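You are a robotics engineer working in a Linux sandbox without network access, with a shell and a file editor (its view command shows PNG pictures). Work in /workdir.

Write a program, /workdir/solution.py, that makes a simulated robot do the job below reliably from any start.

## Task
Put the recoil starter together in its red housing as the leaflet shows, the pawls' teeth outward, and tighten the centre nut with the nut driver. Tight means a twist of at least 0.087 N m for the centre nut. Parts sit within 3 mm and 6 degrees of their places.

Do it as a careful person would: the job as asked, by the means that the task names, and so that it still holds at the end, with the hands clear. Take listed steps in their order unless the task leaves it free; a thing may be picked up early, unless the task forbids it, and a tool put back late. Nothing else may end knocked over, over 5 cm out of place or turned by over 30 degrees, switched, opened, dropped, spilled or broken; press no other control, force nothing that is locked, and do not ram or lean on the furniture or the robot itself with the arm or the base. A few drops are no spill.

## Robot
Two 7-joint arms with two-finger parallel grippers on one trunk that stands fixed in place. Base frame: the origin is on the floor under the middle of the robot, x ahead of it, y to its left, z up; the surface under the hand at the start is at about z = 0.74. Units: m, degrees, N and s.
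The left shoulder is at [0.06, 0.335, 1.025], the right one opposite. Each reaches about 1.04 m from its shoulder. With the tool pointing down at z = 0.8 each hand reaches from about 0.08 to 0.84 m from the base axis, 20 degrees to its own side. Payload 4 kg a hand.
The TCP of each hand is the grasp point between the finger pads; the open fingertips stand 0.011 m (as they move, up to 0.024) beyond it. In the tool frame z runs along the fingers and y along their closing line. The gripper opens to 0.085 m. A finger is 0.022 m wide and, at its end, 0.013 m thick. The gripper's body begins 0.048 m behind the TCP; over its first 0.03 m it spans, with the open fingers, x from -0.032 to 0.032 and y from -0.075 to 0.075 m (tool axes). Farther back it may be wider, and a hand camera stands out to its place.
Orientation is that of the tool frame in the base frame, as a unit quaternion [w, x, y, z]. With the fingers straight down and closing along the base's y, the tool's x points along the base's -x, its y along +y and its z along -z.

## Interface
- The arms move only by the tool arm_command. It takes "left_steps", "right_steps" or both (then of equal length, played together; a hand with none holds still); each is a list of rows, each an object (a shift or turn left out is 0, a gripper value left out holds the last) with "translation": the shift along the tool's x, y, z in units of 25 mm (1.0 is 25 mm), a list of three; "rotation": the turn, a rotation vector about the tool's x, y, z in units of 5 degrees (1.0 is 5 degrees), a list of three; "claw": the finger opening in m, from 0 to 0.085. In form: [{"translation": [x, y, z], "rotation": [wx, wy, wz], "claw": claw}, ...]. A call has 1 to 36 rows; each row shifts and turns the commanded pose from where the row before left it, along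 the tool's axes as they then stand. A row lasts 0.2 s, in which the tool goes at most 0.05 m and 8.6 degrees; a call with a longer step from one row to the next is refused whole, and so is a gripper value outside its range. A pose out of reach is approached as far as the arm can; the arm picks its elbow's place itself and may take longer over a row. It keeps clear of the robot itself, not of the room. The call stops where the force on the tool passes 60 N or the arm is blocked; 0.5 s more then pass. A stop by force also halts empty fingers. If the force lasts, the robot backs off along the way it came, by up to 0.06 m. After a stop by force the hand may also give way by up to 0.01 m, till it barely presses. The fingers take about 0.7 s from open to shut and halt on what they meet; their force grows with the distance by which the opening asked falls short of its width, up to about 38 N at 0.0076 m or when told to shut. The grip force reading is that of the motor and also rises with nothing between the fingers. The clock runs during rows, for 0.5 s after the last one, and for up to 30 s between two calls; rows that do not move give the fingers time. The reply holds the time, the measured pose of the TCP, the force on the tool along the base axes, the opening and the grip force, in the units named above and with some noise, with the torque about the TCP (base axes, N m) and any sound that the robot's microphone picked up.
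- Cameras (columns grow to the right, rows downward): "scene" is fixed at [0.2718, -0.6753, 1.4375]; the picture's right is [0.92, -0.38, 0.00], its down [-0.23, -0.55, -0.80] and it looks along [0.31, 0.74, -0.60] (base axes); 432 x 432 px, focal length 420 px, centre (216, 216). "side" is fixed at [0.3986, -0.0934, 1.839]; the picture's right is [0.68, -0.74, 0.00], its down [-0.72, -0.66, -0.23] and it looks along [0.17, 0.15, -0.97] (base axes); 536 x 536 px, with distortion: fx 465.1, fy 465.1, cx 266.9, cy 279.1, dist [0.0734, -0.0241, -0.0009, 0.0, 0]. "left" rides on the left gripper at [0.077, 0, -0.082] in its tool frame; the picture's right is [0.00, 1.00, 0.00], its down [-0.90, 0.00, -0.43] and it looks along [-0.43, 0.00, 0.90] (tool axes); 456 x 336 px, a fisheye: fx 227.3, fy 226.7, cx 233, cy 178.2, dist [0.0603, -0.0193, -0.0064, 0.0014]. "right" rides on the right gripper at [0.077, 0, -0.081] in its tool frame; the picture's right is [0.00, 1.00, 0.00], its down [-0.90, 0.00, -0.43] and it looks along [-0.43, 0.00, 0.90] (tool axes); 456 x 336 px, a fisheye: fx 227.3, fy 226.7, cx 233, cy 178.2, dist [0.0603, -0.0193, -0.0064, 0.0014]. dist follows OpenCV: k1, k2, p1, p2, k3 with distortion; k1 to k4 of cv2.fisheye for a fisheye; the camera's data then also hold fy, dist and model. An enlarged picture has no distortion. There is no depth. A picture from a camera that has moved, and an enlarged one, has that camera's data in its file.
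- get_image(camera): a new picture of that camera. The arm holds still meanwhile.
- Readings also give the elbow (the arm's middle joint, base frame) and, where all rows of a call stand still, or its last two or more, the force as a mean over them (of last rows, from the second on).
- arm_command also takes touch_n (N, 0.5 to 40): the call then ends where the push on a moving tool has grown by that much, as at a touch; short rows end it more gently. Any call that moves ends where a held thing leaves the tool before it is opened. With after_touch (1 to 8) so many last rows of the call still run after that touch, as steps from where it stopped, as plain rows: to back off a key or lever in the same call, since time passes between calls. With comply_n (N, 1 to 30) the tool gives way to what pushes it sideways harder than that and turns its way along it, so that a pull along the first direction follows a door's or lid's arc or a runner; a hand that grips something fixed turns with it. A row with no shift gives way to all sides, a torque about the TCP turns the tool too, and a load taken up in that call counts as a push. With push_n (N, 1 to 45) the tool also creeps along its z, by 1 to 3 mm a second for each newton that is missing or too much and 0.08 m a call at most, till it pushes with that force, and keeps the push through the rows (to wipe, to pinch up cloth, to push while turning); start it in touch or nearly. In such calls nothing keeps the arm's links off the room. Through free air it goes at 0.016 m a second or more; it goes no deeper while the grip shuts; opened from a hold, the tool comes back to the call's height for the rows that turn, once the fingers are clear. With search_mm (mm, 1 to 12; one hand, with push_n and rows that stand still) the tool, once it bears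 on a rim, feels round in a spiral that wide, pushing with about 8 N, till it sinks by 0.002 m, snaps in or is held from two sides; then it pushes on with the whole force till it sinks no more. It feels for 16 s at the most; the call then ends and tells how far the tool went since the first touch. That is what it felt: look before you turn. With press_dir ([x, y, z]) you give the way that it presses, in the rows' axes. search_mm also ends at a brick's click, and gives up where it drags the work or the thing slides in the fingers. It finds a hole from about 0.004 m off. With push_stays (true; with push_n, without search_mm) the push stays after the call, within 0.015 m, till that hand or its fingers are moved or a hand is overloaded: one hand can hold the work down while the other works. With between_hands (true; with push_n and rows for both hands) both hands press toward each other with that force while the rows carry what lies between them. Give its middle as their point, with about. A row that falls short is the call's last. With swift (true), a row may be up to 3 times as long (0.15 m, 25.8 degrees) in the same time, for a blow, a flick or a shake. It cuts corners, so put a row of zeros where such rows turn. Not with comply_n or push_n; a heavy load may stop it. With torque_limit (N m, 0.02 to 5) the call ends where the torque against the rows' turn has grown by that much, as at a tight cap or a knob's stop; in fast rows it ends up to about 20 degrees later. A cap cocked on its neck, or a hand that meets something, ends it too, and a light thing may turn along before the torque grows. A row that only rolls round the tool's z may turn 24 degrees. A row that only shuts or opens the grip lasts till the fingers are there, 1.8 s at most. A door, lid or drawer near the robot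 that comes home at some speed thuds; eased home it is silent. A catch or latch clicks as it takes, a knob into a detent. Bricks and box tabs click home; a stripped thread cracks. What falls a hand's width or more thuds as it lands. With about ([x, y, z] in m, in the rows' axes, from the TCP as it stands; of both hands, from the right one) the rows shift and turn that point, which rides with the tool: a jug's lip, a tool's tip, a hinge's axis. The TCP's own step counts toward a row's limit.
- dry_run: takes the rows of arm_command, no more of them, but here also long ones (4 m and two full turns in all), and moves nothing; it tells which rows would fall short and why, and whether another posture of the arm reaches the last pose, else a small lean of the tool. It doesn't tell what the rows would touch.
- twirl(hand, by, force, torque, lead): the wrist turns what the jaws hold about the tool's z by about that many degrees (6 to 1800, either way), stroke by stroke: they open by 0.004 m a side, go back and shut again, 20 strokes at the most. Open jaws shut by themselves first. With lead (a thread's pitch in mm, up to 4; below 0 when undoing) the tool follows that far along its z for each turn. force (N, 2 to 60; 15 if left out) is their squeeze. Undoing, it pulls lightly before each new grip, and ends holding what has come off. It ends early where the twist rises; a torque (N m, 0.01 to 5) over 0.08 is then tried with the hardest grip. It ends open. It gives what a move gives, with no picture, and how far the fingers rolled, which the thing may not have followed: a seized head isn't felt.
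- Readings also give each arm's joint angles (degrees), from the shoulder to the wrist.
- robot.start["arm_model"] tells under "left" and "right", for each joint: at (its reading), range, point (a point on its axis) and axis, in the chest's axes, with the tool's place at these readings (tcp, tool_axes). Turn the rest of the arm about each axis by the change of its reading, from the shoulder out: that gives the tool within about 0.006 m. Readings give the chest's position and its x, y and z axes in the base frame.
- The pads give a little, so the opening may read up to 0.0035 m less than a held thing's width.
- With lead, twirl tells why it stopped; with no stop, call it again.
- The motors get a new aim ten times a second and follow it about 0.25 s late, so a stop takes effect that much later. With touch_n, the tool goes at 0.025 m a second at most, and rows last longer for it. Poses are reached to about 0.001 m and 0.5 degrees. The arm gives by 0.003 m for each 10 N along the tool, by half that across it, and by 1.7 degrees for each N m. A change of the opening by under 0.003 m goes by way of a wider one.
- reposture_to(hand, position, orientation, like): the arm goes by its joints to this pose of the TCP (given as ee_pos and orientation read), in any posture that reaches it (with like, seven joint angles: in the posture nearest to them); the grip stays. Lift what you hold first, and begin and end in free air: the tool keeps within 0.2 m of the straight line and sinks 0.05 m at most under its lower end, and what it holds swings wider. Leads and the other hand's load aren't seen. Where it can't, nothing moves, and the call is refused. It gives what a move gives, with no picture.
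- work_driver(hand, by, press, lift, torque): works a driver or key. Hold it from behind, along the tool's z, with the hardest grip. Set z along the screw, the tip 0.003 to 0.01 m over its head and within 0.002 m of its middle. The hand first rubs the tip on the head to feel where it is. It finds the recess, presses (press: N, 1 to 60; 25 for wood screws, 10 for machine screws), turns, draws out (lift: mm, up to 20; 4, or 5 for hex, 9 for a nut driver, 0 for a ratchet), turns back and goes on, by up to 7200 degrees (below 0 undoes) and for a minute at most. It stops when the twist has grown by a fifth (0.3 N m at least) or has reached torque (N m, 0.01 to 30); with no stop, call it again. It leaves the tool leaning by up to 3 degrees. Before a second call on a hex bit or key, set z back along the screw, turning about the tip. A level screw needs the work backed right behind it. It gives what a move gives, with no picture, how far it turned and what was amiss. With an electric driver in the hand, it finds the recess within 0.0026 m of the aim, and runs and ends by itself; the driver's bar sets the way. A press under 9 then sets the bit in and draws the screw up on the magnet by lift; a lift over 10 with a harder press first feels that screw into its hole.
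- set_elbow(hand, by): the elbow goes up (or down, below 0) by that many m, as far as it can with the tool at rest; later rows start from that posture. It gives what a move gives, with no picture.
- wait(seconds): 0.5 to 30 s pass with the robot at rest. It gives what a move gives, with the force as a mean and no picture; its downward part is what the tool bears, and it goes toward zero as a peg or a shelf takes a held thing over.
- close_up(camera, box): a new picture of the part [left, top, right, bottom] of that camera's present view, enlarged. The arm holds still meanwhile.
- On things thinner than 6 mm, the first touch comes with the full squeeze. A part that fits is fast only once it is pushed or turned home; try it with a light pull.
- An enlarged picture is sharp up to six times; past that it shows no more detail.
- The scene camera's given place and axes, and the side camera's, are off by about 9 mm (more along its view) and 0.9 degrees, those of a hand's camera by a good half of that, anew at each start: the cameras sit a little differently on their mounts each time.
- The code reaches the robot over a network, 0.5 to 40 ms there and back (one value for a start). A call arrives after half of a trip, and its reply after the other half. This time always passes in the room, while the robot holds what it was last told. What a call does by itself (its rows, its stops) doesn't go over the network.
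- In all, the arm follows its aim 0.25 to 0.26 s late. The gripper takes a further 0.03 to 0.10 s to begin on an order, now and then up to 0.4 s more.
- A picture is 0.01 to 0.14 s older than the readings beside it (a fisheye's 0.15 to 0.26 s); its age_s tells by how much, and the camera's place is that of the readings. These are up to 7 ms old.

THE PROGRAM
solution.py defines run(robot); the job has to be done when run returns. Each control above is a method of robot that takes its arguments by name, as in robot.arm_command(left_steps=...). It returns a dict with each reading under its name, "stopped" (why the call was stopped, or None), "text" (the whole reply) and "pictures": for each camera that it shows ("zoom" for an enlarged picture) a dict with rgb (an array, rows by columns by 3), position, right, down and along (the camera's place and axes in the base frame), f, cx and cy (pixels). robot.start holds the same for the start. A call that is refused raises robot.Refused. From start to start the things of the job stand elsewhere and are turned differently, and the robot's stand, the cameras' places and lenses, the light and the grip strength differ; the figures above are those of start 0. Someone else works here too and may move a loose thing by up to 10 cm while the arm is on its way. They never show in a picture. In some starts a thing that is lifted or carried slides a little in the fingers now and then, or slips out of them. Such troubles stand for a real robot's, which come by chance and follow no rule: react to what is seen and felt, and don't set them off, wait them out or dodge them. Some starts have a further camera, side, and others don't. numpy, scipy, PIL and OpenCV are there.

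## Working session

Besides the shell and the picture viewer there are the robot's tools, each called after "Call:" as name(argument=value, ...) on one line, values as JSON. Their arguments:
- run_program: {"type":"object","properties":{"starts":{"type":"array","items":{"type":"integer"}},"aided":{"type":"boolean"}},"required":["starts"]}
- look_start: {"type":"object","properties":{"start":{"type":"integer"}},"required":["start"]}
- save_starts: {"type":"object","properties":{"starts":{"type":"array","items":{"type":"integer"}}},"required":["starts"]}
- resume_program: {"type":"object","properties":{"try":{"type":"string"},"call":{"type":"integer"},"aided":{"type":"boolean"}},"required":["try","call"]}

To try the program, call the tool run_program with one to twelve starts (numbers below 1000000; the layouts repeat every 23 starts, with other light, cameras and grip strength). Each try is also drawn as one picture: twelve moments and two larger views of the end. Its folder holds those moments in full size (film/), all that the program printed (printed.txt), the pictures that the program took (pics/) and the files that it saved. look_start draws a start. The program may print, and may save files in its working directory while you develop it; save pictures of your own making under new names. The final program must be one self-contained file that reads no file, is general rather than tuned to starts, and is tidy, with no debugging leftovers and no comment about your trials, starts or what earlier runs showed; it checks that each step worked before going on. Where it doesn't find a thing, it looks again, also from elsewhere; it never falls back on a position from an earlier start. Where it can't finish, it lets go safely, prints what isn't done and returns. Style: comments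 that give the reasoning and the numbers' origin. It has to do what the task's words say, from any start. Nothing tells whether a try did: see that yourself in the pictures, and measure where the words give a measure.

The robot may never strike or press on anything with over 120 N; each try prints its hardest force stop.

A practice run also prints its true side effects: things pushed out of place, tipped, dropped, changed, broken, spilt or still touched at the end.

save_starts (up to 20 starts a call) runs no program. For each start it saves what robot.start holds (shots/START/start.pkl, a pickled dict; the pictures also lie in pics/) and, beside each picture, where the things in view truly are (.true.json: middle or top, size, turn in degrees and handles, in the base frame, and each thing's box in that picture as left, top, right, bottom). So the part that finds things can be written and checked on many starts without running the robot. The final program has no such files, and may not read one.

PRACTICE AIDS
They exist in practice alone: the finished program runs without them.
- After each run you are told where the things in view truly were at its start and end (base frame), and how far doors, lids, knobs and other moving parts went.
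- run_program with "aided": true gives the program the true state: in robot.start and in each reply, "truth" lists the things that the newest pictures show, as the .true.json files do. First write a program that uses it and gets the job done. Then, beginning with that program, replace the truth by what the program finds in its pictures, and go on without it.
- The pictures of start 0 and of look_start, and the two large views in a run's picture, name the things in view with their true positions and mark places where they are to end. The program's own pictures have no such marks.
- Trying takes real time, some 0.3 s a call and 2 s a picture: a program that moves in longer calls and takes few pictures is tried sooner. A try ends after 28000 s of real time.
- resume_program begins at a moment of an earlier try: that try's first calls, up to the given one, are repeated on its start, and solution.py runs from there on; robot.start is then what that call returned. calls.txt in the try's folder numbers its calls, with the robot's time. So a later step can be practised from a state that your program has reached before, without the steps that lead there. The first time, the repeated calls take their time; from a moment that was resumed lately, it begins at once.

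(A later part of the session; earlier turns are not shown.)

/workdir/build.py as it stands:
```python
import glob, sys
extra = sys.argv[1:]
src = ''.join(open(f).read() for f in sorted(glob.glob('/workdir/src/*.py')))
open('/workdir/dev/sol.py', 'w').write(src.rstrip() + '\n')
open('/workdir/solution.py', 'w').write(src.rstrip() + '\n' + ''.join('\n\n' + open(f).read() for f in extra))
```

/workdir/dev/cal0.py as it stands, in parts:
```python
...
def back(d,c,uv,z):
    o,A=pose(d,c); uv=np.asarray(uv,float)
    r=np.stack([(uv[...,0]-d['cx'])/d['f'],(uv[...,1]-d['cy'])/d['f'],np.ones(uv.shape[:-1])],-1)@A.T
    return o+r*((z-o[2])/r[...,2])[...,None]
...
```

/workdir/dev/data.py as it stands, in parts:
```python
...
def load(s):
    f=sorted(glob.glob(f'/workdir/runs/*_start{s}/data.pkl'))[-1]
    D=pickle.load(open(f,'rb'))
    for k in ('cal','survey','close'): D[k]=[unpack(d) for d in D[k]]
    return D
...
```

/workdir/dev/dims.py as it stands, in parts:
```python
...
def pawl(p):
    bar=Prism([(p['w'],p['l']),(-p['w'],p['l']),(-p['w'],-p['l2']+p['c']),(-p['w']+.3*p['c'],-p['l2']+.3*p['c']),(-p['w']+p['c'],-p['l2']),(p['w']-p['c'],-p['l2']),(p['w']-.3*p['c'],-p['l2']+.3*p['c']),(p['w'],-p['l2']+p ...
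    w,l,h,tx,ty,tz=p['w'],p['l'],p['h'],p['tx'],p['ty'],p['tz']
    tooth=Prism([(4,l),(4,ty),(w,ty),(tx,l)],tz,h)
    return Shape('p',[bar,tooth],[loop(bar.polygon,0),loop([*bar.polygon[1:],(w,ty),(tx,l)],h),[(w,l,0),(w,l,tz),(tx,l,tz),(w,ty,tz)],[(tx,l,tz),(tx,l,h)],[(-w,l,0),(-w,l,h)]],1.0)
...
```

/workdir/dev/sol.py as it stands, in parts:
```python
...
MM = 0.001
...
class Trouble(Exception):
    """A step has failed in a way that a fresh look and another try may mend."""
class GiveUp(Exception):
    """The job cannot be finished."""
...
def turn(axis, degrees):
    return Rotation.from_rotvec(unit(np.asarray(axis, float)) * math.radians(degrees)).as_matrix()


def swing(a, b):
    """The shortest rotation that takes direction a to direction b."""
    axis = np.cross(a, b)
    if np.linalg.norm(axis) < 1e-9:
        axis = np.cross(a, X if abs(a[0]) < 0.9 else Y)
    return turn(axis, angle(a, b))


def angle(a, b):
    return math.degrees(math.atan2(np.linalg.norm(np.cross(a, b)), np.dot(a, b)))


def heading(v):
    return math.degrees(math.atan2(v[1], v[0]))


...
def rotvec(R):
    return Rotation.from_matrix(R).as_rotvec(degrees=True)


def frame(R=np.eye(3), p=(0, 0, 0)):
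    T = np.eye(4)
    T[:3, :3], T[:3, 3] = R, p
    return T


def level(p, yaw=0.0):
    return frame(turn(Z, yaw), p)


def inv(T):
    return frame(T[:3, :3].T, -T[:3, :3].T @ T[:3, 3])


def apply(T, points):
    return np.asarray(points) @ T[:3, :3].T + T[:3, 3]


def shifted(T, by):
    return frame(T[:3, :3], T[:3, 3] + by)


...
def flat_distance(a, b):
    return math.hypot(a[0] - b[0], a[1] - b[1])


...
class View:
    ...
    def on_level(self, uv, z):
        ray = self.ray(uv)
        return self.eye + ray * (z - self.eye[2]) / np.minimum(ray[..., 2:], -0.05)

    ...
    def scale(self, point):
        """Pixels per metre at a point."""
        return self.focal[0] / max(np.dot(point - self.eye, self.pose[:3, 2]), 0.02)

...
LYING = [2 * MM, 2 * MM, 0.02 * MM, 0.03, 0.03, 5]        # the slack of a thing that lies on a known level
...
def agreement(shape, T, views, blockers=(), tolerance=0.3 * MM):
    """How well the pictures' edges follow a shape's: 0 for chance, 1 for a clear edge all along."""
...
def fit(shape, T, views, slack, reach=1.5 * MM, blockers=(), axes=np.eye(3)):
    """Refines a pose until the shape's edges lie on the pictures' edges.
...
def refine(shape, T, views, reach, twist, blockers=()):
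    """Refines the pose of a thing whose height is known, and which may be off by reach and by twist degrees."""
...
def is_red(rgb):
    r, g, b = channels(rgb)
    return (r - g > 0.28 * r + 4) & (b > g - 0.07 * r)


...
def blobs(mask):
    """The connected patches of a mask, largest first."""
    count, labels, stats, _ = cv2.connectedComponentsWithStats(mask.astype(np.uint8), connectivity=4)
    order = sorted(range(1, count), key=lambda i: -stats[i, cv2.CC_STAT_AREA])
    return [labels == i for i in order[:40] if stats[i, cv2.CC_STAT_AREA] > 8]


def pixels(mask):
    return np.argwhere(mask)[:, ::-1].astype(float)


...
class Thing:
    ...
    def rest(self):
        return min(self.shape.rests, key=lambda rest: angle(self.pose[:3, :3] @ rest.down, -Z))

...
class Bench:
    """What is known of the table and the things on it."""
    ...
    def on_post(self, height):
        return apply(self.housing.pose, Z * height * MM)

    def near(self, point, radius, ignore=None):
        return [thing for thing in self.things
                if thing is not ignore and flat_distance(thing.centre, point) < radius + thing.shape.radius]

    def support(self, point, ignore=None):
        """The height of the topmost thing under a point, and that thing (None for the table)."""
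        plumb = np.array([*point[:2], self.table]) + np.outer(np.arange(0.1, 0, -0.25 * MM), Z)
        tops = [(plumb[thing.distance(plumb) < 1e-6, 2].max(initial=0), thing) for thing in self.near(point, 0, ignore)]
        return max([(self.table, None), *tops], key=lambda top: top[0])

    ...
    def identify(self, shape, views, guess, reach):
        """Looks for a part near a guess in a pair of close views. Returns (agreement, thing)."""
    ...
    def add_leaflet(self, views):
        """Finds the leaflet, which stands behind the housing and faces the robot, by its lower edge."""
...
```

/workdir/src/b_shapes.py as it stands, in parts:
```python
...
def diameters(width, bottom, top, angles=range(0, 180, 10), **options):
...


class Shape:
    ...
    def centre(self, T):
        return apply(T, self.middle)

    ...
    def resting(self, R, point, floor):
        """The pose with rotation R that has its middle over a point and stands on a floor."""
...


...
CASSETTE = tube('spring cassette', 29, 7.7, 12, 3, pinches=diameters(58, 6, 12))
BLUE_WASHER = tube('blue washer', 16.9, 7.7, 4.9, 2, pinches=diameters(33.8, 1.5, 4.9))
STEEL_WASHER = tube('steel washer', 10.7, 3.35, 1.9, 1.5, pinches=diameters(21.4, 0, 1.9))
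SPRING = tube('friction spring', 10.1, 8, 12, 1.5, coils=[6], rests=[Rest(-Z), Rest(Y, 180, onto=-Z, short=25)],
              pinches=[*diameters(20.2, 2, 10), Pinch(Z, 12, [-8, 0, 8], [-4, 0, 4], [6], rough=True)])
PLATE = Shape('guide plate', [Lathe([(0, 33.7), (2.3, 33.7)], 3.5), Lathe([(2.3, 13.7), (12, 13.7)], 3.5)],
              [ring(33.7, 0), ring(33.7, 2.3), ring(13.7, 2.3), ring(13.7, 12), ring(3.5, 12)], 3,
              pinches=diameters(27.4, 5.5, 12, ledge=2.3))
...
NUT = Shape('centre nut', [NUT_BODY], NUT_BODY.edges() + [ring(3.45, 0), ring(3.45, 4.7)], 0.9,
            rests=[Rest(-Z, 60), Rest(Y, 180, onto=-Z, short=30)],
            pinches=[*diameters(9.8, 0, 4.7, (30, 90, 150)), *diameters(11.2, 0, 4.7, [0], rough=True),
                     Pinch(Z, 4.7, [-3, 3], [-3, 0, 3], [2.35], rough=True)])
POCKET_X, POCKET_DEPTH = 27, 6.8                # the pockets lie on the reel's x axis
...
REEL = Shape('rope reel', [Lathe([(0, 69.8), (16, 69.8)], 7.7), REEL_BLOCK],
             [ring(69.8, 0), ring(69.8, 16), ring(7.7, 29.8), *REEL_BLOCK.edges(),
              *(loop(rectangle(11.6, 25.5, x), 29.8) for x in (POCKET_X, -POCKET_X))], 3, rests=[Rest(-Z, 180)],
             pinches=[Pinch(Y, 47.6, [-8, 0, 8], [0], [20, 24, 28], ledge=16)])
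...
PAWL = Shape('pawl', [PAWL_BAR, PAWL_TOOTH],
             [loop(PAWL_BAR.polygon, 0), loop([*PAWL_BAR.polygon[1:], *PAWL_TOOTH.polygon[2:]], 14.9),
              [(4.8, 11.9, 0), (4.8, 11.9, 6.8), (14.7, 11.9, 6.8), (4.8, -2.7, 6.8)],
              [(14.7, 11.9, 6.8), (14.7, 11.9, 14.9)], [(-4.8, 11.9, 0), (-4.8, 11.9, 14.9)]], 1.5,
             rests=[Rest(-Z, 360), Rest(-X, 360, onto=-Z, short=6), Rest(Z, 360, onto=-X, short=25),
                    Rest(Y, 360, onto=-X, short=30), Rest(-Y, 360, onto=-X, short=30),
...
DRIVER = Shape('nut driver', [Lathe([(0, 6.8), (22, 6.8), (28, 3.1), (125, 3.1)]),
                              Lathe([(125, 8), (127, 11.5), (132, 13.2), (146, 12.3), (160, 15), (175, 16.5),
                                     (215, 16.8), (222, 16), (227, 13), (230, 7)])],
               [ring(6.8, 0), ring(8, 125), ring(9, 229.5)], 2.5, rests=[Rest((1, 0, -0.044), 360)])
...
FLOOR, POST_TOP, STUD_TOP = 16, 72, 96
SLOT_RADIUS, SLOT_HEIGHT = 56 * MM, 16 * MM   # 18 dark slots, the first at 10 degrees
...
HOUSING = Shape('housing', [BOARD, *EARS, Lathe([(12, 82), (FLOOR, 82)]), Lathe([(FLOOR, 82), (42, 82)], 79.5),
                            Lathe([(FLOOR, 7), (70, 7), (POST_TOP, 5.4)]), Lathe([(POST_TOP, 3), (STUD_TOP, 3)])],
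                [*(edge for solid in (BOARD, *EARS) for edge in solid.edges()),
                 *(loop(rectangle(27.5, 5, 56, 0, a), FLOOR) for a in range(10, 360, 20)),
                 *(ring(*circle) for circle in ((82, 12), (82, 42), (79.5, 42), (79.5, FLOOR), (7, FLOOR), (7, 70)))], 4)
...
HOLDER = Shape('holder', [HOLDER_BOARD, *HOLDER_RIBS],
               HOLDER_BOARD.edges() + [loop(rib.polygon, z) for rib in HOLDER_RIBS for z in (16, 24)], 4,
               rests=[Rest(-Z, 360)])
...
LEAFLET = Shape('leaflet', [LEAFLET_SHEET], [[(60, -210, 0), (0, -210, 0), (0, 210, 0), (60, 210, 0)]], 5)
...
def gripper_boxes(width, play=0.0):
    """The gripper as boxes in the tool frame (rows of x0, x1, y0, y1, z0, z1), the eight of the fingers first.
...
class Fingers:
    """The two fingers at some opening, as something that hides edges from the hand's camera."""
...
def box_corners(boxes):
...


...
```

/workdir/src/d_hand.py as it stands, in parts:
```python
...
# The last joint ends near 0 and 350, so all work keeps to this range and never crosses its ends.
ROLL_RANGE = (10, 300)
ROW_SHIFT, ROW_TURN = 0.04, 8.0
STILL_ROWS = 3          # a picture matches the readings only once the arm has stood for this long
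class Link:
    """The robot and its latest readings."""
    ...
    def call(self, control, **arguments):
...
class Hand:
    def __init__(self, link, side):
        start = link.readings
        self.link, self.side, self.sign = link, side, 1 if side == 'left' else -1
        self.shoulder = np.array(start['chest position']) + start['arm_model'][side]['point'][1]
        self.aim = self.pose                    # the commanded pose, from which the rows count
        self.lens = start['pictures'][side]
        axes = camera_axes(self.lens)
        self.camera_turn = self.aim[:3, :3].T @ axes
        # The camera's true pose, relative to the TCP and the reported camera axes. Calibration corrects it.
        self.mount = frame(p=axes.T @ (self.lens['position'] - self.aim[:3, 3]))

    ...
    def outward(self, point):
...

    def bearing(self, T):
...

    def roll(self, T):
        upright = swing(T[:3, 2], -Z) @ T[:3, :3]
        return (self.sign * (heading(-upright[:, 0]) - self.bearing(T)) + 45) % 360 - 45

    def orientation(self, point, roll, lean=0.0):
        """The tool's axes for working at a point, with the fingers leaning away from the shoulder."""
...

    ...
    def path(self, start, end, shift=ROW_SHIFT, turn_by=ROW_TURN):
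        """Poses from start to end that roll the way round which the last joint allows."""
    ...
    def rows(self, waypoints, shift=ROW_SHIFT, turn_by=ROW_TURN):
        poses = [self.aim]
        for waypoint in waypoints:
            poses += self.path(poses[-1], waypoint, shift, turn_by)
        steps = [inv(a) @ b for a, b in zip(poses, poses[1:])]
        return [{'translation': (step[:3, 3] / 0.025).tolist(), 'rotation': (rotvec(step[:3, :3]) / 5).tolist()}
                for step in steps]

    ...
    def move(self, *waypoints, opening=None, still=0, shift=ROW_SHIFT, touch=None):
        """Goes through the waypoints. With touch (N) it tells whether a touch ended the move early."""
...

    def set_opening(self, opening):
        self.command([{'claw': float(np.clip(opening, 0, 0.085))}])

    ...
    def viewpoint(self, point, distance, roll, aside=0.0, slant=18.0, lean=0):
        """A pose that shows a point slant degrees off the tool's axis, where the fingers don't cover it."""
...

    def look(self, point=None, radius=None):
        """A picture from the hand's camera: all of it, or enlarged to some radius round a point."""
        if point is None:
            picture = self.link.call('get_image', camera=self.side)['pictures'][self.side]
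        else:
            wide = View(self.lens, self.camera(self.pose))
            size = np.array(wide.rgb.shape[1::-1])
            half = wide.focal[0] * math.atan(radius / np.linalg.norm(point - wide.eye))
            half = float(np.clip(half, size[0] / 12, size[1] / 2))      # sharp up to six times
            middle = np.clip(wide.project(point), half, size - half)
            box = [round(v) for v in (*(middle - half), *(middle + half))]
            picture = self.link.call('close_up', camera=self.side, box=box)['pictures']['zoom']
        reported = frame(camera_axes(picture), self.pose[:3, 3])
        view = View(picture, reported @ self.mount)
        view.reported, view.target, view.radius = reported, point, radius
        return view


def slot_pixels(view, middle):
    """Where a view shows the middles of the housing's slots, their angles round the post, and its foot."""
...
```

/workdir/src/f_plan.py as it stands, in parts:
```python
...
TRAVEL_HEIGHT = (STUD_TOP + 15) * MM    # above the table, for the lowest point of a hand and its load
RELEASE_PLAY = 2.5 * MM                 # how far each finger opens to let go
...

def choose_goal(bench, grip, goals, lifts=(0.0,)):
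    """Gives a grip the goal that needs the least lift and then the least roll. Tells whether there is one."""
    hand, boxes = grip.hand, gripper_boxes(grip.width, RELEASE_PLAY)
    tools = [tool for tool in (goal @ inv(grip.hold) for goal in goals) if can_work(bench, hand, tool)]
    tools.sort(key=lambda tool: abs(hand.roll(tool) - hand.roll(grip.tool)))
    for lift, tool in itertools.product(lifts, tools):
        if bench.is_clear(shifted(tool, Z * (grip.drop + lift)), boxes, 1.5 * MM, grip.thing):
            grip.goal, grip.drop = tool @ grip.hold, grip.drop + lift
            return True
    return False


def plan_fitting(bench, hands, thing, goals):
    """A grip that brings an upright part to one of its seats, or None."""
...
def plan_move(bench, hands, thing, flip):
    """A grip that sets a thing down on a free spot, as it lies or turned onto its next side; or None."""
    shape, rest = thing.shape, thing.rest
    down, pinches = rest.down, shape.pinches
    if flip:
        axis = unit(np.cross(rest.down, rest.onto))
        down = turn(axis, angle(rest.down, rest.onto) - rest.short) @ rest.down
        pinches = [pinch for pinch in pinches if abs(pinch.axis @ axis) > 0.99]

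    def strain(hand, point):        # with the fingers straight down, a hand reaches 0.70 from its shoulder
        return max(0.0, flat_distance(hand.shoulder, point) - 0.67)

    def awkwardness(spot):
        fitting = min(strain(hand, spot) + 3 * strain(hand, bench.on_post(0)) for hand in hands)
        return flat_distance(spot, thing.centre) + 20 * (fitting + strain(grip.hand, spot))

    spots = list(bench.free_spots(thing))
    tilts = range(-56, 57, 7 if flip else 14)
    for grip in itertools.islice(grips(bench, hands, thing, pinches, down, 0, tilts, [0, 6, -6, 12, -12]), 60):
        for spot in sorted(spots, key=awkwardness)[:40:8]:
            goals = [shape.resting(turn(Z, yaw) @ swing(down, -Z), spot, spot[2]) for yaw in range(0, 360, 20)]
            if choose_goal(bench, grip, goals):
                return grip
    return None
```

```bash
cd /workdir; cat runs/008_start{0,10}/printed.txt | grep -E "^(left|right)" | cut -c1-100; python3 - <<'EOF'
import pickle
s=pickle.load(open('shots/0/start.pkl','rb')); print(s['arm_model']['left']['range'])
EOF
```

```text
right 20 0 17 [17.5, 57.2, -54.5, 56.4, 43.8, 84.0, 136.4]
right 110 25 17 [17.3, 32.9, -29.9, 103.5, 39.8, 26.6, 35.0]
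right 200 0 17 [31.7, 50.9, -12.6, 53.7, 9.9, 76.3, -24.4]
right 110 0 17 [29.3, 52.3, -31.4, 46.8, 24.5, 85.5, 56.5]
left 20 0 17 [14.4, 43.6, -31.7, 72.6, 22.8, 69.9, 143.9]
left 110 25 17 [25.6, 23.7, -5.8, 114.8, 9.7, 16.8, 60.4]
left 200 0 17 [38.6, 42.5, 18.4, 70.8, -13.4, 68.7, -9.8]
left 110 0 17 [30.9, 41.1, -2.9, 63.3, 2.1, 75.9, 66.9]
right 20 0 17 [28.7, 55.0, -35.0, 50.1, 28.4, 81.5, 146.4]
right 110 25 16 [33.8, 32.7, -11.7, 98.6, 16.1, 24.9, 55.8]
right 200 0 16 [43.5, 56.2, 7.9, 41.6, -6.6, 82.4, -16.5]
right 110 0 16 [41.3, 57.7, -7.3, 30.0, 6.2, 92.5, 66.4]
left 20 0 16 [7.9, 39.7, -30.3, 79.8, 20.8, 66.1, 144.6]
left 110 25 17 [22.5, 21.5, -4.5, 118.4, 7.6, 15.2, 62.3]
left 200 0 15 [35.2, 40.5, 20.4, 75.1, -14.2, 66.9, -8.5]
left 110 0 15 [26.4, 36.9, -1.5, 71.1, 0.8, 72.0, 67.5]
[[-175.0, 175.0], [-126.0, 126.0], [-175.0, 175.0], [2.0, 145.0], [-175.0, 175.0], [-117.0, 117.0], [-175.0, 175.0]]
```

```bash
cd /workdir && python3 - <<'EOF'
s=open('src/b_shapes.py').read()
s=s.replace("*diameters(11.2, 0, 4.7, [0], rough=True),","*diameters(11.2, 0, 4.7, rough=True),")
open('src/b_shapes.py','w').write(s)
s=open('src/f_plan.py').read()
s=s.replace('''def choose_goal(bench, grip, goals, lifts=(0.0,)):
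    """Gives a grip the goal that needs the least lift and then the least roll. Tells whether there is one."""''','''def choose_goal(bench, grip, goals, lifts=(0.0,), twist=0):
    """Gives a grip the goal that needs the least lift, and a roll nearest to twist. Tells whether there is one."""''')
s=s.replace("abs(hand.roll(tool) - hand.roll(grip.tool)))","abs(abs(hand.roll(tool) - hand.roll(grip.tool)) - twist))")
s=s.replace('''            if choose_goal(bench, grip, goals):
                return grip''','''            if choose_goal(bench, grip, goals, twist=0 if flip else 40):       # its yaw may have been the hindrance
                return grip''')
open('src/f_plan.py','w').write(s)

s=open('src/d_hand.py').read()
s=s.replace("ROLL_RANGE = (10, 300)","ROLL_RANGE = (10, 325)").replace("self.bearing(T)) + 45) % 360 - 45","self.bearing(T)) + 15) % 360 - 15")
s=s.replace('''ROW_SHIFT, ROW_TURN''','''POSTURE = [0, 20, -30, 85, 10, 80, 140]      # joint angles with the elbow up and the wrist unwound
ROW_SHIFT, ROW_TURN''',1)
s=s.replace('''        self.aim = self.pose                    # the commanded pose, from which the rows count
''','''        self.aim = self.pose                    # the commanded pose, from which the rows count
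        self.grip = None                        # how it holds a part, while it does
''')
s=s.replace('''    def set_opening(self''','''    def nudge(self, by, touch=None, shift=4 * MM):
        """A short straight move. Counted from the measured pose, it takes out the joints' backlash."""
        return self.move(shifted(self.aim, by), touch=touch, shift=shift)

    def unwind(self, T):
        """Goes to a pose in free air by the joints, and so into the usual posture."""
        x, y, z, w = Rotation.from_matrix(T[:3, :3]).as_quat().tolist()
        self.link.call('reposture_to', hand=self.side, position=T[:3, 3].tolist(), orientation=[w, x, y, z], like=POSTURE)
        self.aim = self.pose

    def set_opening(self''')
s=s.replace('''        for waypoint in waypoints:
            poses += self.path(poses[-1], waypoint, shift, turn_by)''','''        for waypoint in waypoints:
            if np.abs(waypoint - poses[-1]).max() > 1e-6 or waypoint is waypoints[-1]:
                poses += self.path(poses[-1], waypoint, shift, turn_by)''')
open('src/d_hand.py','w').write(s)
EOF
cat > src/g_job.py <<'EOF'
# --------------------------------------------------------------------------------------- moving and finding

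# The agreement that confirms a part. True ones gave from 0.52 (the nut on its side) to 0.96.
CONFIRMED = {NUT: 0.48, PAWL: 0.6, SPRING: 0.58}
CONFIRMED_OTHERWISE = 0.62


class Workshop:
    """Both hands at the bench: getting about, and finding and measuring things."""

    def __init__(self, robot):
        self.link = Link(robot)
        self.hands = [Hand(self.link, 'right'), Hand(self.link, 'left')]       # the one over the table comes first
        self.bench = None
        self.wide_views, self.tiles = [], []

    # ---- getting about

    def parking(self, hand):
        point = np.array([0.42, hand.sign * 0.5, 1.05])
        return frame(hand.orientation(point, 40), point)

    def raised(self, hand, tool):
        """A pose lifted, if need be, till the hand and its load clear everything on the table."""
        if self.bench is None:
            return tool
        points = box_corners(gripper_boxes(0.02))
        if hand.grip:
            points = np.vstack([points, apply(hand.grip.hold, hand.grip.thing.shape.skin)])
        return shifted(tool, Z * max(0.0, self.bench.table + TRAVEL_HEIGHT - apply(tool, points)[:, 2].min()))

    def park(self, hand):
        hand.move(self.raised(hand, hand.aim), self.parking(hand))

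    def travel(self, hand, tool, **options):
        """Up, across and down to a pose, once the other hand is out of the way."""
        if hand is not self.hands[0]:
            self.park(self.hands[0])
            self.hands.reverse()
        hand.move(self.raised(hand, hand.aim), self.raised(hand, tool), tool, **options)

    def hand_for(self, point):
        if flat_distance(self.hands[0].shoulder, point) < 0.66:
            return self.hands[0]
        return min(self.hands, key=lambda hand: flat_distance(hand.shoulder, point))

    def go_and_look(self, hand, point, radius, distance, roll, **manner):
        tool = hand.viewpoint(point, distance, roll, **manner)
        if tool is None:
            raise Trouble('a place is out of the cameras\' reach')
        self.travel(hand, tool, opening=0.085, still=STILL_ROWS)
        return hand.look(point, radius)

    # ---- the housing and the cameras

    def find_housing(self):
        """Roughly the middle of the housing's floor: that of the largest red patch."""
        floor = 0.74 + SLOT_HEIGHT
        for x, y in ((0.55, 0.05), (0.55, -0.2), (0.55, 0.3), (0.7, 0.05)):
            point = np.array([x, y, floor])
            view = self.go_and_look(self.hand_for(point), None or point, None, 0.4, 40)
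            red = cv2.morphologyEx(is_red(view.rgb).astype(np.uint8), cv2.MORPH_CLOSE, np.ones((5, 5), np.uint8))
            for blob in blobs(red)[:1]:
                middle = view.on_level(pixels(blob), floor + 10 * MM).mean(0)
                if blob.sum() / view.scale(middle) ** 2 > 0.008:        # of its 0.021 square metres
                    return middle - 10 * MM * Z
        raise Trouble('the housing is not in sight')

    def calibrate(self):
        middle, sightings = self.find_housing(), []
        for hand in list(self.hands):
            seen = 0
            # Four good views, rolled and leaning differently, fix a camera's place to about 0.3 mm.
            for roll, lean, distance in ((20, 0, 0.26), (110, 25, 0.25), (200, 0, 0.25), (110, 0, 0.3),
                                         (60, 20, 0.26), (160, 20, 0.26), (20, 20, 0.3), (70, 0, 0.24)):
                view = self.go_and_look(hand, middle, 0.085, distance, roll, lean=lean, slant=20)
                slots = slot_pixels(view, middle)
                if slots:
                    sightings.append((hand, view, *slots))
                    middle, seen = slots[2], seen + 1
                if seen == 4:
                    break
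            else:
                raise Trouble(f'the {hand.side} camera does not show the housing\'s slots')
        middle, slot_heading, miss = calibrate(sightings)
        if miss > 0.8:
            raise Trouble('the cameras do not agree on the housing')
        views = [view for _, view, *_ in sightings]
        poses = [level(middle - SLOT_HEIGHT * Z, slot_heading - 10 + 20 * k) for k in range(18)]
        self.bench = Bench(max(poses, key=lambda T: agreement(HOUSING, T, views, tolerance=0.8 * MM)))

    # ---- the loose things

    def photograph(self, middle, lean):
        """Adds the views from one station: a wide one, and three enlarged tiles from front to back."""
        hand = next(hand for hand in self.hands if (hand.side == 'left') == (middle[1] > 0.08))
        roll = 90 - hand.sign * heading(hand.outward(middle))       # the picture's long side then lies along x
        view = self.go_and_look(hand, middle, None, 0.4, roll, slant=10, lean=lean)
        view.radius = 0.3
        self.wide_views.append(view)
        for ahead in (-0.175, 0, 0.175):
            self.tiles.append(hand.look(middle + ahead * X, 0.105))
            self.tiles[-1].radius = 0.115

    def survey(self, around=None, lean=0):
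        """Photographs the table anew: all of it, or the strip round a point."""
        self.wide_views, self.tiles = [], []
        if around is None:
            strips = sorted(np.arange(-0.37, 0.54, 0.18), key=lambda y: -self.hands[0].sign * y)
        else:
            strips = [around[1] - 0.08, around[1] + 0.08]
        for y in strips:
            self.photograph(np.array([self.bench.on_post(0)[0] + 0.04, y, self.bench.table]), lean)

    def close_pair(self, point, radius, roll, distance=0.24):
        hand = self.hand_for(point)
        return [self.go_and_look(hand, point, radius, distance, roll, aside=aside) for aside in (-14, 14)]

    def inspect(self, shape, guess, reach=12 * MM):
        """Measures a part near a guess and enters it on the bench. None if it is not there."""
        if shape in (DRIVER, HOLDER):
            raise AssertionError
        needed = CONFIRMED.get(shape, CONFIRMED_OTHERWISE)
        for roll in (15, 110):
            score, thing = self.bench.identify(shape, self.close_pair(guess, shape.radius + reach, roll), guess, reach)
            log('inspect', shape.name, round(score, 2), thing.centre, shape.rests.index(thing.rest))
            if score > needed:
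                thing.measured = True
                self.bench.things.append(thing)
                return thing
            if score < 0.7 * needed:        # else glare or a wall may have spoilt this side's view
                break
        return None

    def pick_out(self, shape, tries):
        """Finds one more thing of a shape in the latest survey, and enters it on the bench."""
        for thing in self.bench.sightings(shape, self.wide_views if shape.radius > 0.025 else self.tiles)[:tries]:
            if shape in (HOLDER, DRIVER):       # too large for one close view, but plain enough in the tiles
                tiles = [view for view in self.tiles if flat_distance(view.target, thing.centre) < 0.22]
                thing.pose = refine(shape, thing.pose, tiles, 12 * MM, 5)
                if agreement(shape, thing.pose, tiles) * len(tiles) > 0.7:
                    self.bench.things.append(thing)
                    return thing
            elif thing := self.inspect(shape, thing.centre):
                return thing
        return None

    def take_stock(self):
        """Finds everything. The large things go first, as their edges and holes look like the small ones."""
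        self.survey()
        self.bench.add_leaflet(self.wide_views)
        for shape in (HOLDER, REEL, PLATE, CASSETTE, DRIVER, BLUE_WASHER, STEEL_WASHER, PAWL, PAWL, SPRING, NUT):
            self.pick_out(shape, tries=8)

    def find(self, shape):
        """A loose thing of this shape, measured. Where it has gone, it is sought ever more widely."""
        loose = [thing for thing in self.bench.things if thing.shape is shape and not thing.seated]
        return self.measure(loose[0]) if loose else self.seek(shape)

    def measure(self, thing):
        if thing.measured:
            return thing
        self.bench.things.remove(thing)
        return self.inspect(thing.shape, thing.centre, 25 * MM) or self.seek(thing.shape, thing.centre)

    def seek(self, shape, last_seen=None):
        for around, lean in ([] if last_seen is None else [(last_seen, 0)]) + [(None, 0), (None, 15)]:
            self.survey(around, lean)
            thing = self.pick_out(shape, tries=4 if around is not None else 10)
            if thing:
                return thing
        raise GiveUp(f'the {shape.name} is nowhere to be seen')


# ------------------------------------------------------------------------------------------------ assembly

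# The leaflet's order, with the height of each part's underside above the table (mm).
STACK = [(CASSETTE, 16), (BLUE_WASHER, 28), (REEL, 33), (PAWL, 56), (PAWL, 56), (SPRING, 63), (PLATE, 75),
         (STEEL_WASHER, 87), (NUT, STUD_TOP)]
SQUEEZE = 8 * MM        # asking for this much less than a part's width gives the full grip


class Assembly(Workshop):
    """Picking, moving and fitting the parts."""

    def seated(self, shape):
        return [thing for thing in self.bench.things if thing.shape is shape and thing.seated]

    def seats(self, shape, height):
        """The poses in which a part may end."""
        if shape is PAWL:
            reel = self.seated(REEL)[0]
            pockets = [reel.pose @ level((0, 0, 0), yaw) @ level((POCKET_X * MM, 0, REEL.height - POCKET_DEPTH * MM))
                       for yaw in (0, 180)]
            return [T for T in pockets if all(flat_distance(T[:3, 3], pawl.centre) > 0.02 for pawl in self.seated(PAWL))]
        yaws = (90, 270) if shape is REEL else range(0, 360, 10)        # the reel's block lies along the board
        return [self.bench.housing.pose @ level(Z * height * MM, yaw) for yaw in yaws]

    # ---- one part in one hand

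    def pick(self, grip):
        hand, thing, shape = grip.hand, grip.thing, grip.thing.shape
        opening = grip.width + 2 * grip.play
        # From 45 mm up the camera still sees past the fingers, and shows whether the thing has been moved.
        self.travel(hand, shifted(grip.tool, 45 * MM * Z), opening=opening, still=STILL_ROWS)
        view = hand.look(thing.centre, shape.radius + 6 * MM)
        blockers = [(Fingers(opening), hand.pose), *self.bench.blockers(thing.centre, thing)]
        pose = fit(shape, thing.pose, [view], [MM, MM, *LYING[2:5], 2], MM, blockers)
        score = agreement(shape, pose, [view], blockers)
        log('hover', shape.name, round(score, 2), (shape.centre(pose) - thing.centre) * 1000)
        thing.measured = False
        if score < 0.6 * CONFIRMED.get(shape, CONFIRMED_OTHERWISE):
            raise Trouble(f'the {shape.name} is no longer where it was')
        target = grip.tool[:3, 3] + shape.centre(pose) - thing.centre
        thing.pose = pose
        hand.nudge(target + (shape.height + 8 * MM) * Z - hand.pose[:3, 3], shift=20 * MM)
        for height in (5 * MM, 0):
            if hand.nudge(target + height * Z - hand.pose[:3, 3], touch=4):
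                if hand.pose[2, 3] - target[2] > 2 * MM:
                    raise Trouble(f'a finger met something beside the {shape.name}')
                hand.nudge(0.5 * MM * Z)
        # The pads centre and square the thing; along their faces it stays where it lay.
        error = (target - hand.pose[:3, 3]) @ hand.pose[:3, :3]
        grip.hold = shifted(grip.hold, error * (1, 0, 1))
        hand.set_opening(grip.width - SQUEEZE)
        log('grip', shape.name, error * 1000, round((hand.opening - grip.width) * 1000, 1))
        if not -5 * MM < hand.opening - grip.width < 2 * MM or hand.opening < 1.5 * MM:
            raise Trouble(f'the fingers did not close on the {shape.name} as planned')
        hand.grip = grip
        self.bench.things.remove(thing)

    def bring(self, grip, height):
        """Holds the part some height over its goal, after a look at how it now sits in the fingers."""
        hand, shape = grip.hand, grip.thing.shape
        above = shifted(grip.goal, height * Z)
        self.travel(hand, above @ inv(grip.hold), still=STILL_ROWS)
        expected = hand.pose @ grip.hold
        view = hand.look(shape.centre(expected), shape.radius + 8 * MM)
        blockers = [(Fingers(grip.width), hand.pose)]
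        # A part may slide along the pads or swing about the closing line, but hardly moves otherwise.
        pose = fit(shape, expected, [view], [0.7 * MM, 0.3 * MM, 1.5 * MM, 1, 5, 2], 1.5 * MM, blockers, hand.pose[:3, :3])
        score = agreement(shape, pose, [view], blockers)
        change = inv(hand.pose) @ pose
        log('inhand', shape.name, round(score, 2), (shape.centre(change) - shape.centre(grip.hold)) * 1000,
            rotvec(change[:3, :3] @ grip.hold[:3, :3].T))
        if score < 0.3:
            raise Trouble(f'the {shape.name} has shifted in the fingers')
        grip.hold = change
        hand.move(above @ inv(grip.hold))

    def height_left(self, grip):
        """How far the held part still is above its goal."""
        return (grip.hand.pose @ grip.hold)[2, 3] - grip.goal[2, 3]

    def lower(self, grip, height, touch):
        """Takes the held part to some height over its goal. Tells whether it touched on the way."""
        hand = grip.hand
        return hand.nudge(grip.goal[:3, 3] + height * Z - (hand.pose @ grip.hold)[:3, 3], touch)

    def let_go(self, hand):
        """Opens the fingers a little and draws the hand straight up. The part is entered where it was left."""
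        grip, hand.grip = hand.grip, None
        grip.thing.pose = hand.pose @ grip.hold
        self.bench.things.append(grip.thing)
        hand.set_opening(grip.width + 2 * RELEASE_PLAY)
        hand.move(self.raised(hand, shifted(hand.aim, 20 * MM * Z)))

    def relocate(self, thing, flip):
        """Sets a part down on a free spot, turned onto its next side or not. Tells whether it could."""
        grip = plan_move(self.bench, self.hands, thing, flip)
        if grip is None:
            return False
        self.pick(grip)
        self.bring(grip, 15 * MM)
        if self.lower(grip, grip.drop, touch=3):
            grip.hand.nudge(0.5 * MM * Z)
        self.let_go(grip.hand)
        return True

    def insert(self, grip):
        """Lowers the held part over the stud and the post, or into its pocket."""
        hand, shape, seat = grip.hand, grip.thing.shape, grip.goal[2, 3]
        if shape is PAWL:
            mouths = [POCKET_DEPTH * MM]
        else:
            mouths = [self.bench.on_post(top)[2] - seat for top in (STUD_TOP, POST_TOP)]
        self.bring(grip, mouths[0] + 8 * MM)
        heights = [mouth + above * MM for mouth in mouths for above in (4, 1.5) if mouth > -MM]
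        for height in [height for height in heights if height > grip.drop] + [grip.drop]:
            if self.lower(grip, height, touch=6):
                break
        log('insert', shape.name, round(self.height_left(grip) * 1000, 1), round(grip.drop * 1000, 1), hand.force,
            (hand.pose @ grip.hold)[:2, 3] * 1000 - grip.goal[:2, 3] * 1000)
        if self.height_left(grip) > grip.drop + 2.5 * MM:
            raise Trouble(f'the {shape.name} does not go in')

    def check_seat(self, thing, goal):
        """Looks at a part in its seat from two sides."""
        shape = thing.shape
        views = self.close_pair(shape.centre(goal), shape.radius + 8 * MM, 15)
        blockers = [(other.shape, other.pose) for other in self.bench.near(goal[:3, 3], 0.02, thing)]
        pose = fit(shape, goal, views, [1.5 * MM, 1.5 * MM, 3 * MM, 3, 3, 5], 2 * MM, blockers)
        score = agreement(shape, pose, views, blockers)
        miss, tilt = pose[:3, 3] - goal[:3, 3], angle(pose[:3, 2], Z)
        log('seat', shape.name, round(score, 2), miss * 1000, round(tilt, 1), round(heading(pose[:3, 0]) - heading(goal[:3, 0]), 1))
        if score > 0.5 and np.abs(miss).max() < 2.5 * MM and tilt < 5:
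            thing.seated, thing.pose = True, level([*pose[:2, 3], goal[2, 3]], heading(pose[:3, 0]))
        return thing.seated

    def in_the_way(self, part):
        """Loose things that lie in the housing or on a part."""
        return [thing for thing in self.bench.things if thing.shape.pinches and not thing.seated and thing is not part
                and (flat_distance(thing.centre, self.bench.on_post(0)) < 0.08
                     or self.bench.support(thing.centre, thing)[1] is part)]

    def advance(self, shape, height):
        """Takes the next step toward fitting a part. Tells whether the part is now in its seat."""
        part = self.find(shape)
        for thing in self.in_the_way(part)[:1] or ([part] if part.rest.onto is not None else []):
            thing = self.measure(thing)
            if not (thing.rest.onto is not None and self.relocate(thing, True) or self.relocate(thing, False)):
                raise Trouble(f'the fingers find no room round the {thing.shape.name}')
            return False
        grip = plan_fitting(self.bench, self.hands, part, self.seats(shape, height))
        if grip is None:
            if not self.relocate(part, False):
                raise Trouble(f'the fingers find no room round the {shape.name}')
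            return False
        self.pick(grip)
        self.insert(grip)
        if shape is NUT:
            return self.start_nut(grip)
        self.let_go(grip.hand)
        if not self.check_seat(part, grip.goal):
            raise Trouble(f'the {shape.name} is not in its seat')
        return True
EOF
python3 - <<'EOF'
s=open('/workdir/src/d_hand.py').read()
s=s.replace('''    def look(self, point=None, radius=None):
        """A picture from the hand's camera: all of it, or enlarged to some radius round a point."""
        if point is None:''','''    def look(self, point, radius=None):
        """A picture from the hand's camera: all of it, or enlarged to some radius round a point."""
        if radius is None:''')
open('/workdir/src/d_hand.py','w').write(s)
s=open('/workdir/src/g_job.py').read()
s=s.replace("None or point","point")
open('/workdir/src/g_job.py','w').write(s)
EOF
cat > dev/harness.py <<'EOF'
import pickle, os, glob, time
np.set_printoptions(suppress=True, linewidth=200, precision=2)
def log(*a):
    print('[%d %.0f]' % (CALLS[0], JOB[0].link.readings['t'] if JOB else 0), *[np.round(x, 4).tolist() if isinstance(x, np.ndarray) and np.abs(x).max() < 1.2 and x.shape == (3,) and x[2] > .7 else x for x in a], flush=True)
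CALLS, JOB = [0], []
_call = Link.call
def _counted(self, control, **k):
    CALLS[0] += 1
    r = _call(self, control, **k)
    if r.get('stopped') and 'as much as was asked' not in r['stopped']: log('STOPPED', control, r['stopped'])
    return r
Link.call = _counted
SH = {v.name: v for v in list(globals().values()) if isinstance(v, Shape)}
TRUE = {'holder': HOLDER, 'reel': REEL, 'plate': PLATE, 'cassette': CASSETTE, 'blue': BLUE_WASHER, 'steel': STEEL_WASHER, 'pawl': PAWL, 'friction': SPRING, 'centre nut': NUT, 'driver': DRIVER}
def save(job, tag):
    st = dict(things=[(t.shape.name, t.pose, t.measured, t.seated) for t in job.bench.things], hands={h.side: (h.mount, h.camera_turn, h.aim, h.lens, h.shoulder) for h in job.hands}, first=job.hands[0].side, calls=CALLS[0])
    pickle.dump(st, open(f'state_{CALLS[0]}.pkl', 'wb')); log('SAVED', tag)
def restore(cls, robot, path):
    st = pickle.load(open(path, 'rb'))
    job = cls.__new__(cls); job.link = Link(robot); job.hands = []; job.wide_views, job.tiles = [], []
    for side in (st['first'], 'left' if st['first'] == 'right' else 'right'):
        h = Hand.__new__(Hand); h.link, h.side, h.sign, h.grip = job.link, side, 1 if side == 'left' else -1, None
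        h.mount, h.camera_turn, h.aim, h.lens, h.shoulder = st['hands'][side]; job.hands.append(h)
    job.bench = Bench(st['things'][0][1])
    for n, T, m, s in st['things'][1:]:
        t = Thing(SH[n], T); t.measured, t.seated = m, s; job.bench.things.append(t)
    CALLS[0] = st['calls']; JOB.append(job)
    return job
def stock_from_truth(job):
    truth = {}
    for t in job.link.robot.start['truth']: truth[(t['name'], tuple(t['centre']))] = t
    for h in job.hands: job.park(h)
    for t in job.link.robot.get_image(camera='scene').get('truth', []): truth[(t['name'], tuple(t['centre']))] = t
    CALLS[0] += 1
    B = job.bench
    for t in truth.values():
        if 'leaflet' in t['name']:
            R = turn(Z, t['yaw'] + 90); B.things.append(Thing(LEAFLET, frame(R @ turn(Y, -60), np.array([*t['centre'][:2], B.table]) - R @ X * 0.094)))
    for name, shape in TRUE.items():
        for t in truth.values():
            if name not in t['name']: continue
            c = np.array(t['centre'])
            if shape is HOLDER: th = Thing(shape, shape.resting(turn(Z, t['yaw']), c, B.table))
            elif shape is DRIVER: th = Thing(shape, shape.resting(turn(Z, t['yaw']) @ swing(shape.rests[0].down, -Z), c, B.table))
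            else: th = Thing(shape, shape.resting(np.eye(3), c, t['foot_top_z'][0]))
            B.things.append(th)
    for th in list(B.things):
        if th.shape in (PAWL, SPRING, NUT): job.measure(th)
EOF
cat > dev/r1.py <<'EOF'
def run(robot):
    job = Assembly(robot); JOB.append(job)
    for h in job.hands: h.unwind(job.parking(h)); log(h.side, job.link.readings[h.side + '_joint angles'])
    job.calibrate(); log('housing', job.bench.on_post(0), heading(job.bench.housing.pose[:3, 0]))
    stock_from_truth(job); save(job, 'stock')
    for shape, height in STACK[:-1]:
        for k in range(5):
            if job.advance(shape, height): break
        save(job, shape.name)
EOF
python3 build.py dev/harness.py dev/r1.py; python3 -c "
import sys; sys.path.insert(0,'.'); import solution as s; import numpy as np
R=s.swing(s.DRIVER.rests[0].down,-s.Z); print(R@s.Z)"
```

```text
[1.   0.   0.04]
```

```bash
cd /workdir && sed -i "s/shape.resting(turn(Z, t\['yaw'\]) @ swing/shape.resting(turn(Z, t['yaw'] + 180) @ swing/" dev/harness.py && python3 build.py dev/harness.py dev/r1.py
```

```text
(no output)
```

Call:
run_program(starts=[0], aided=true)

```text
start 0: the program ran to its end; ended at 332 s after 213 calls; force stops 0; side effects: none; picture: runs/009_start0/film.png
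truly, at the start (base frame, m): spring cassette middle [0.786, 0.215, 0.746], turned -82.0 degrees; blue thrust washer middle [0.606, -0.195, 0.766], turned -96.0 degrees; rope reel middle [0.55, 0.326, 0.755], turned 129.0 degrees; orange pawl middle [0.548, -0.09, 0.747], turned -138.0 degrees; orange pawl middle [0.467, -0.045, 0.759], turned 25.0 degrees; friction spring middle [0.722, -0.149, 0.746], turned -138.0 degrees; guide plate middle [0.745, -0.275, 0.746], turned -115.0 degrees; steel washer middle [0.599, -0.255, 0.765], turned -96.0 degrees; starter parts holder middle [0.55, -0.25, 0.752], turned -96.0 degrees
truly, at the end (base frame, m): spring cassette middle [0.556, 0.05, 0.762], turned -99.0 degrees; blue thrust washer middle [0.554, 0.05, 0.77], turned -65.0 degrees; rope reel middle [0.555, 0.05, 0.788], turned 90.0 degrees; orange pawl middle [0.554, 0.018, 0.805], turned -90.0 degrees; orange pawl middle [0.555, 0.082, 0.805], turned 89.0 degrees; friction spring middle [0.554, 0.05, 0.809], turned -151.0 degrees; guide plate middle [0.555, 0.049, 0.821], turned -92.0 degrees; steel washer middle [0.555, 0.05, 0.828], turned -61.0 degrees; nut driver middle [0.726, 0.018, 0.755], turned -102.0 degrees; starter parts holder middle [0.55, -0.25, 0.752], turned -96.0 degrees; leaflet middle [0.959, -0.007, 0.873], turned -95.0 degrees
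7 128] inspect blue washer 0.94 [0.6056, -0.1952, 0.7666] 0
[69 133] hover blue washer 0.95 [0.73 0.06 0.  ]
[73 137] grip blue washer [-0.1   0.03  0.25] -0.3
[75 140] inhand blue washer 0.85 [-0.19  0.34  0.44] [-0.15  1.27  0.05]
[81 148] insert blue washer 0.3 0.6 [0.4, 0.2, 0.9] [-0.24 -0.22]
[87 155] seat blue washer 0.93 [-0.58  0.41  0.05] 2.2 -0.2
[87 155] SAVED blue washer
[92 164] inspect rope reel 0.85 [0.5499, 0.3253, 0.755] 0
[94 173] hover rope reel 0.82 [ 0.8   0.28 -0.01]
[98 178] grip rope reel [-0.02  0.3  -0.3 ] 0.3
[100 182] inhand rope reel 0.8 [ 0.3  -0.47  0.32] [-0.12  0.02 -0.5 ]
[106 189] insert rope reel -0.5 0.0 [ 0.2 -0.7 -0.3] [-0.04  0.45]
[112 197] seat rope reel 0.87 [-0.77  0.72  0.29] 0.6 -0.4
[112 197] SAVED rope reel
[114 201] hover pawl 0.89 [ 0.14 -0.49 -0.  ]
[118 206] grip pawl [-0.49  0.    0.12] 0.2
[120 210] inhand pawl 0.81 [-0.27 -0.13  0.58] [-0.21  1.58  0.26]
[124 213] insert pawl 1.2 0.0 [0.1 0.  1.5] [ 0.   -0.93]
[130 221] seat pawl 0.86 [-0.4869, -0.3204, 1.15] 0.4 -0.0
[130 221] SAVED pawl
[132 224] hover pawl 0.87 [-0.09 -0.5  -0.  ]
[136 229] grip pawl [0.54 0.34 0.52] 0.2
[138 233] inhand pawl 0.75 [-0.22 -0.05  0.11] [-0.03 -0.5   0.3 ]
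[142 237] insert pawl 1.6 0.1 [-0.2  0.8  3.2] [-0.37 -0.11]
[148 246] seat pawl 0.79 [ 0.46 -0.35  0.67] 0.3 -0.2
[148 246] SAVED pawl
[151 254] hover friction spring 0.81 [0.18 0.16 0.  ]
[155 259] grip friction spring [-0.01 -0.71  0.06] 0.5
[157 262] inhand friction spring 0.77 [-0.41  0.45 -0.25] [-0.1  -1.34 -0.08]
[163 268] insert friction spring 0.3 0.0 [0.6 0.  1.4] [-0.34  0.56]
[169 277] seat friction spring 0.88 [-0.78  0.61  0.06] 0.8 -0.1
[169 277] SAVED friction spring
[173 282] inspect guide plate 0.94 [0.7451, -0.2749, 0.7461] 0
[175 286] hover guide plate 0.92 [ 0.21  0.31 -0.  ]
[179 291] grip guide plate [0.41 0.19 0.47] 0.7
[181 295] inhand guide plate 0.87 [-0.23  0.4   0.21] [-0.23  0.63  0.2 ]
[185 299] insert guide plate 0.3 0.0 [-0.4 -0.2 -0.9] [-0.51 -0.3 ]
[191 307] seat guide plate 0.93 [-0.28 -0.62 -0.72] 0.8 -0.3
[191 307] SAVED guide plate
[195 312] inspect steel washer 0.95 [0.5996, -0.2548, 0.7651] 0
[197 315] hover steel washer 0.91 [0.2  0.19 0.  ]
[201 319] grip steel washer [-0.57  0.66  0.01] -0.1
[203 323] inhand steel washer 0.8 [-0.11  0.33  0.22] [-0.09  1.26 -0.03]
[207 326] insert steel washer 1.7 1.9 [ 0.6  0.5 -0.1] [-0.14  0.21]
[213 332] seat steel washer 0.95 [-0.58 -0.43 -0.08] 3.2 -0.5
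[213 332] SAVED steel washer
```

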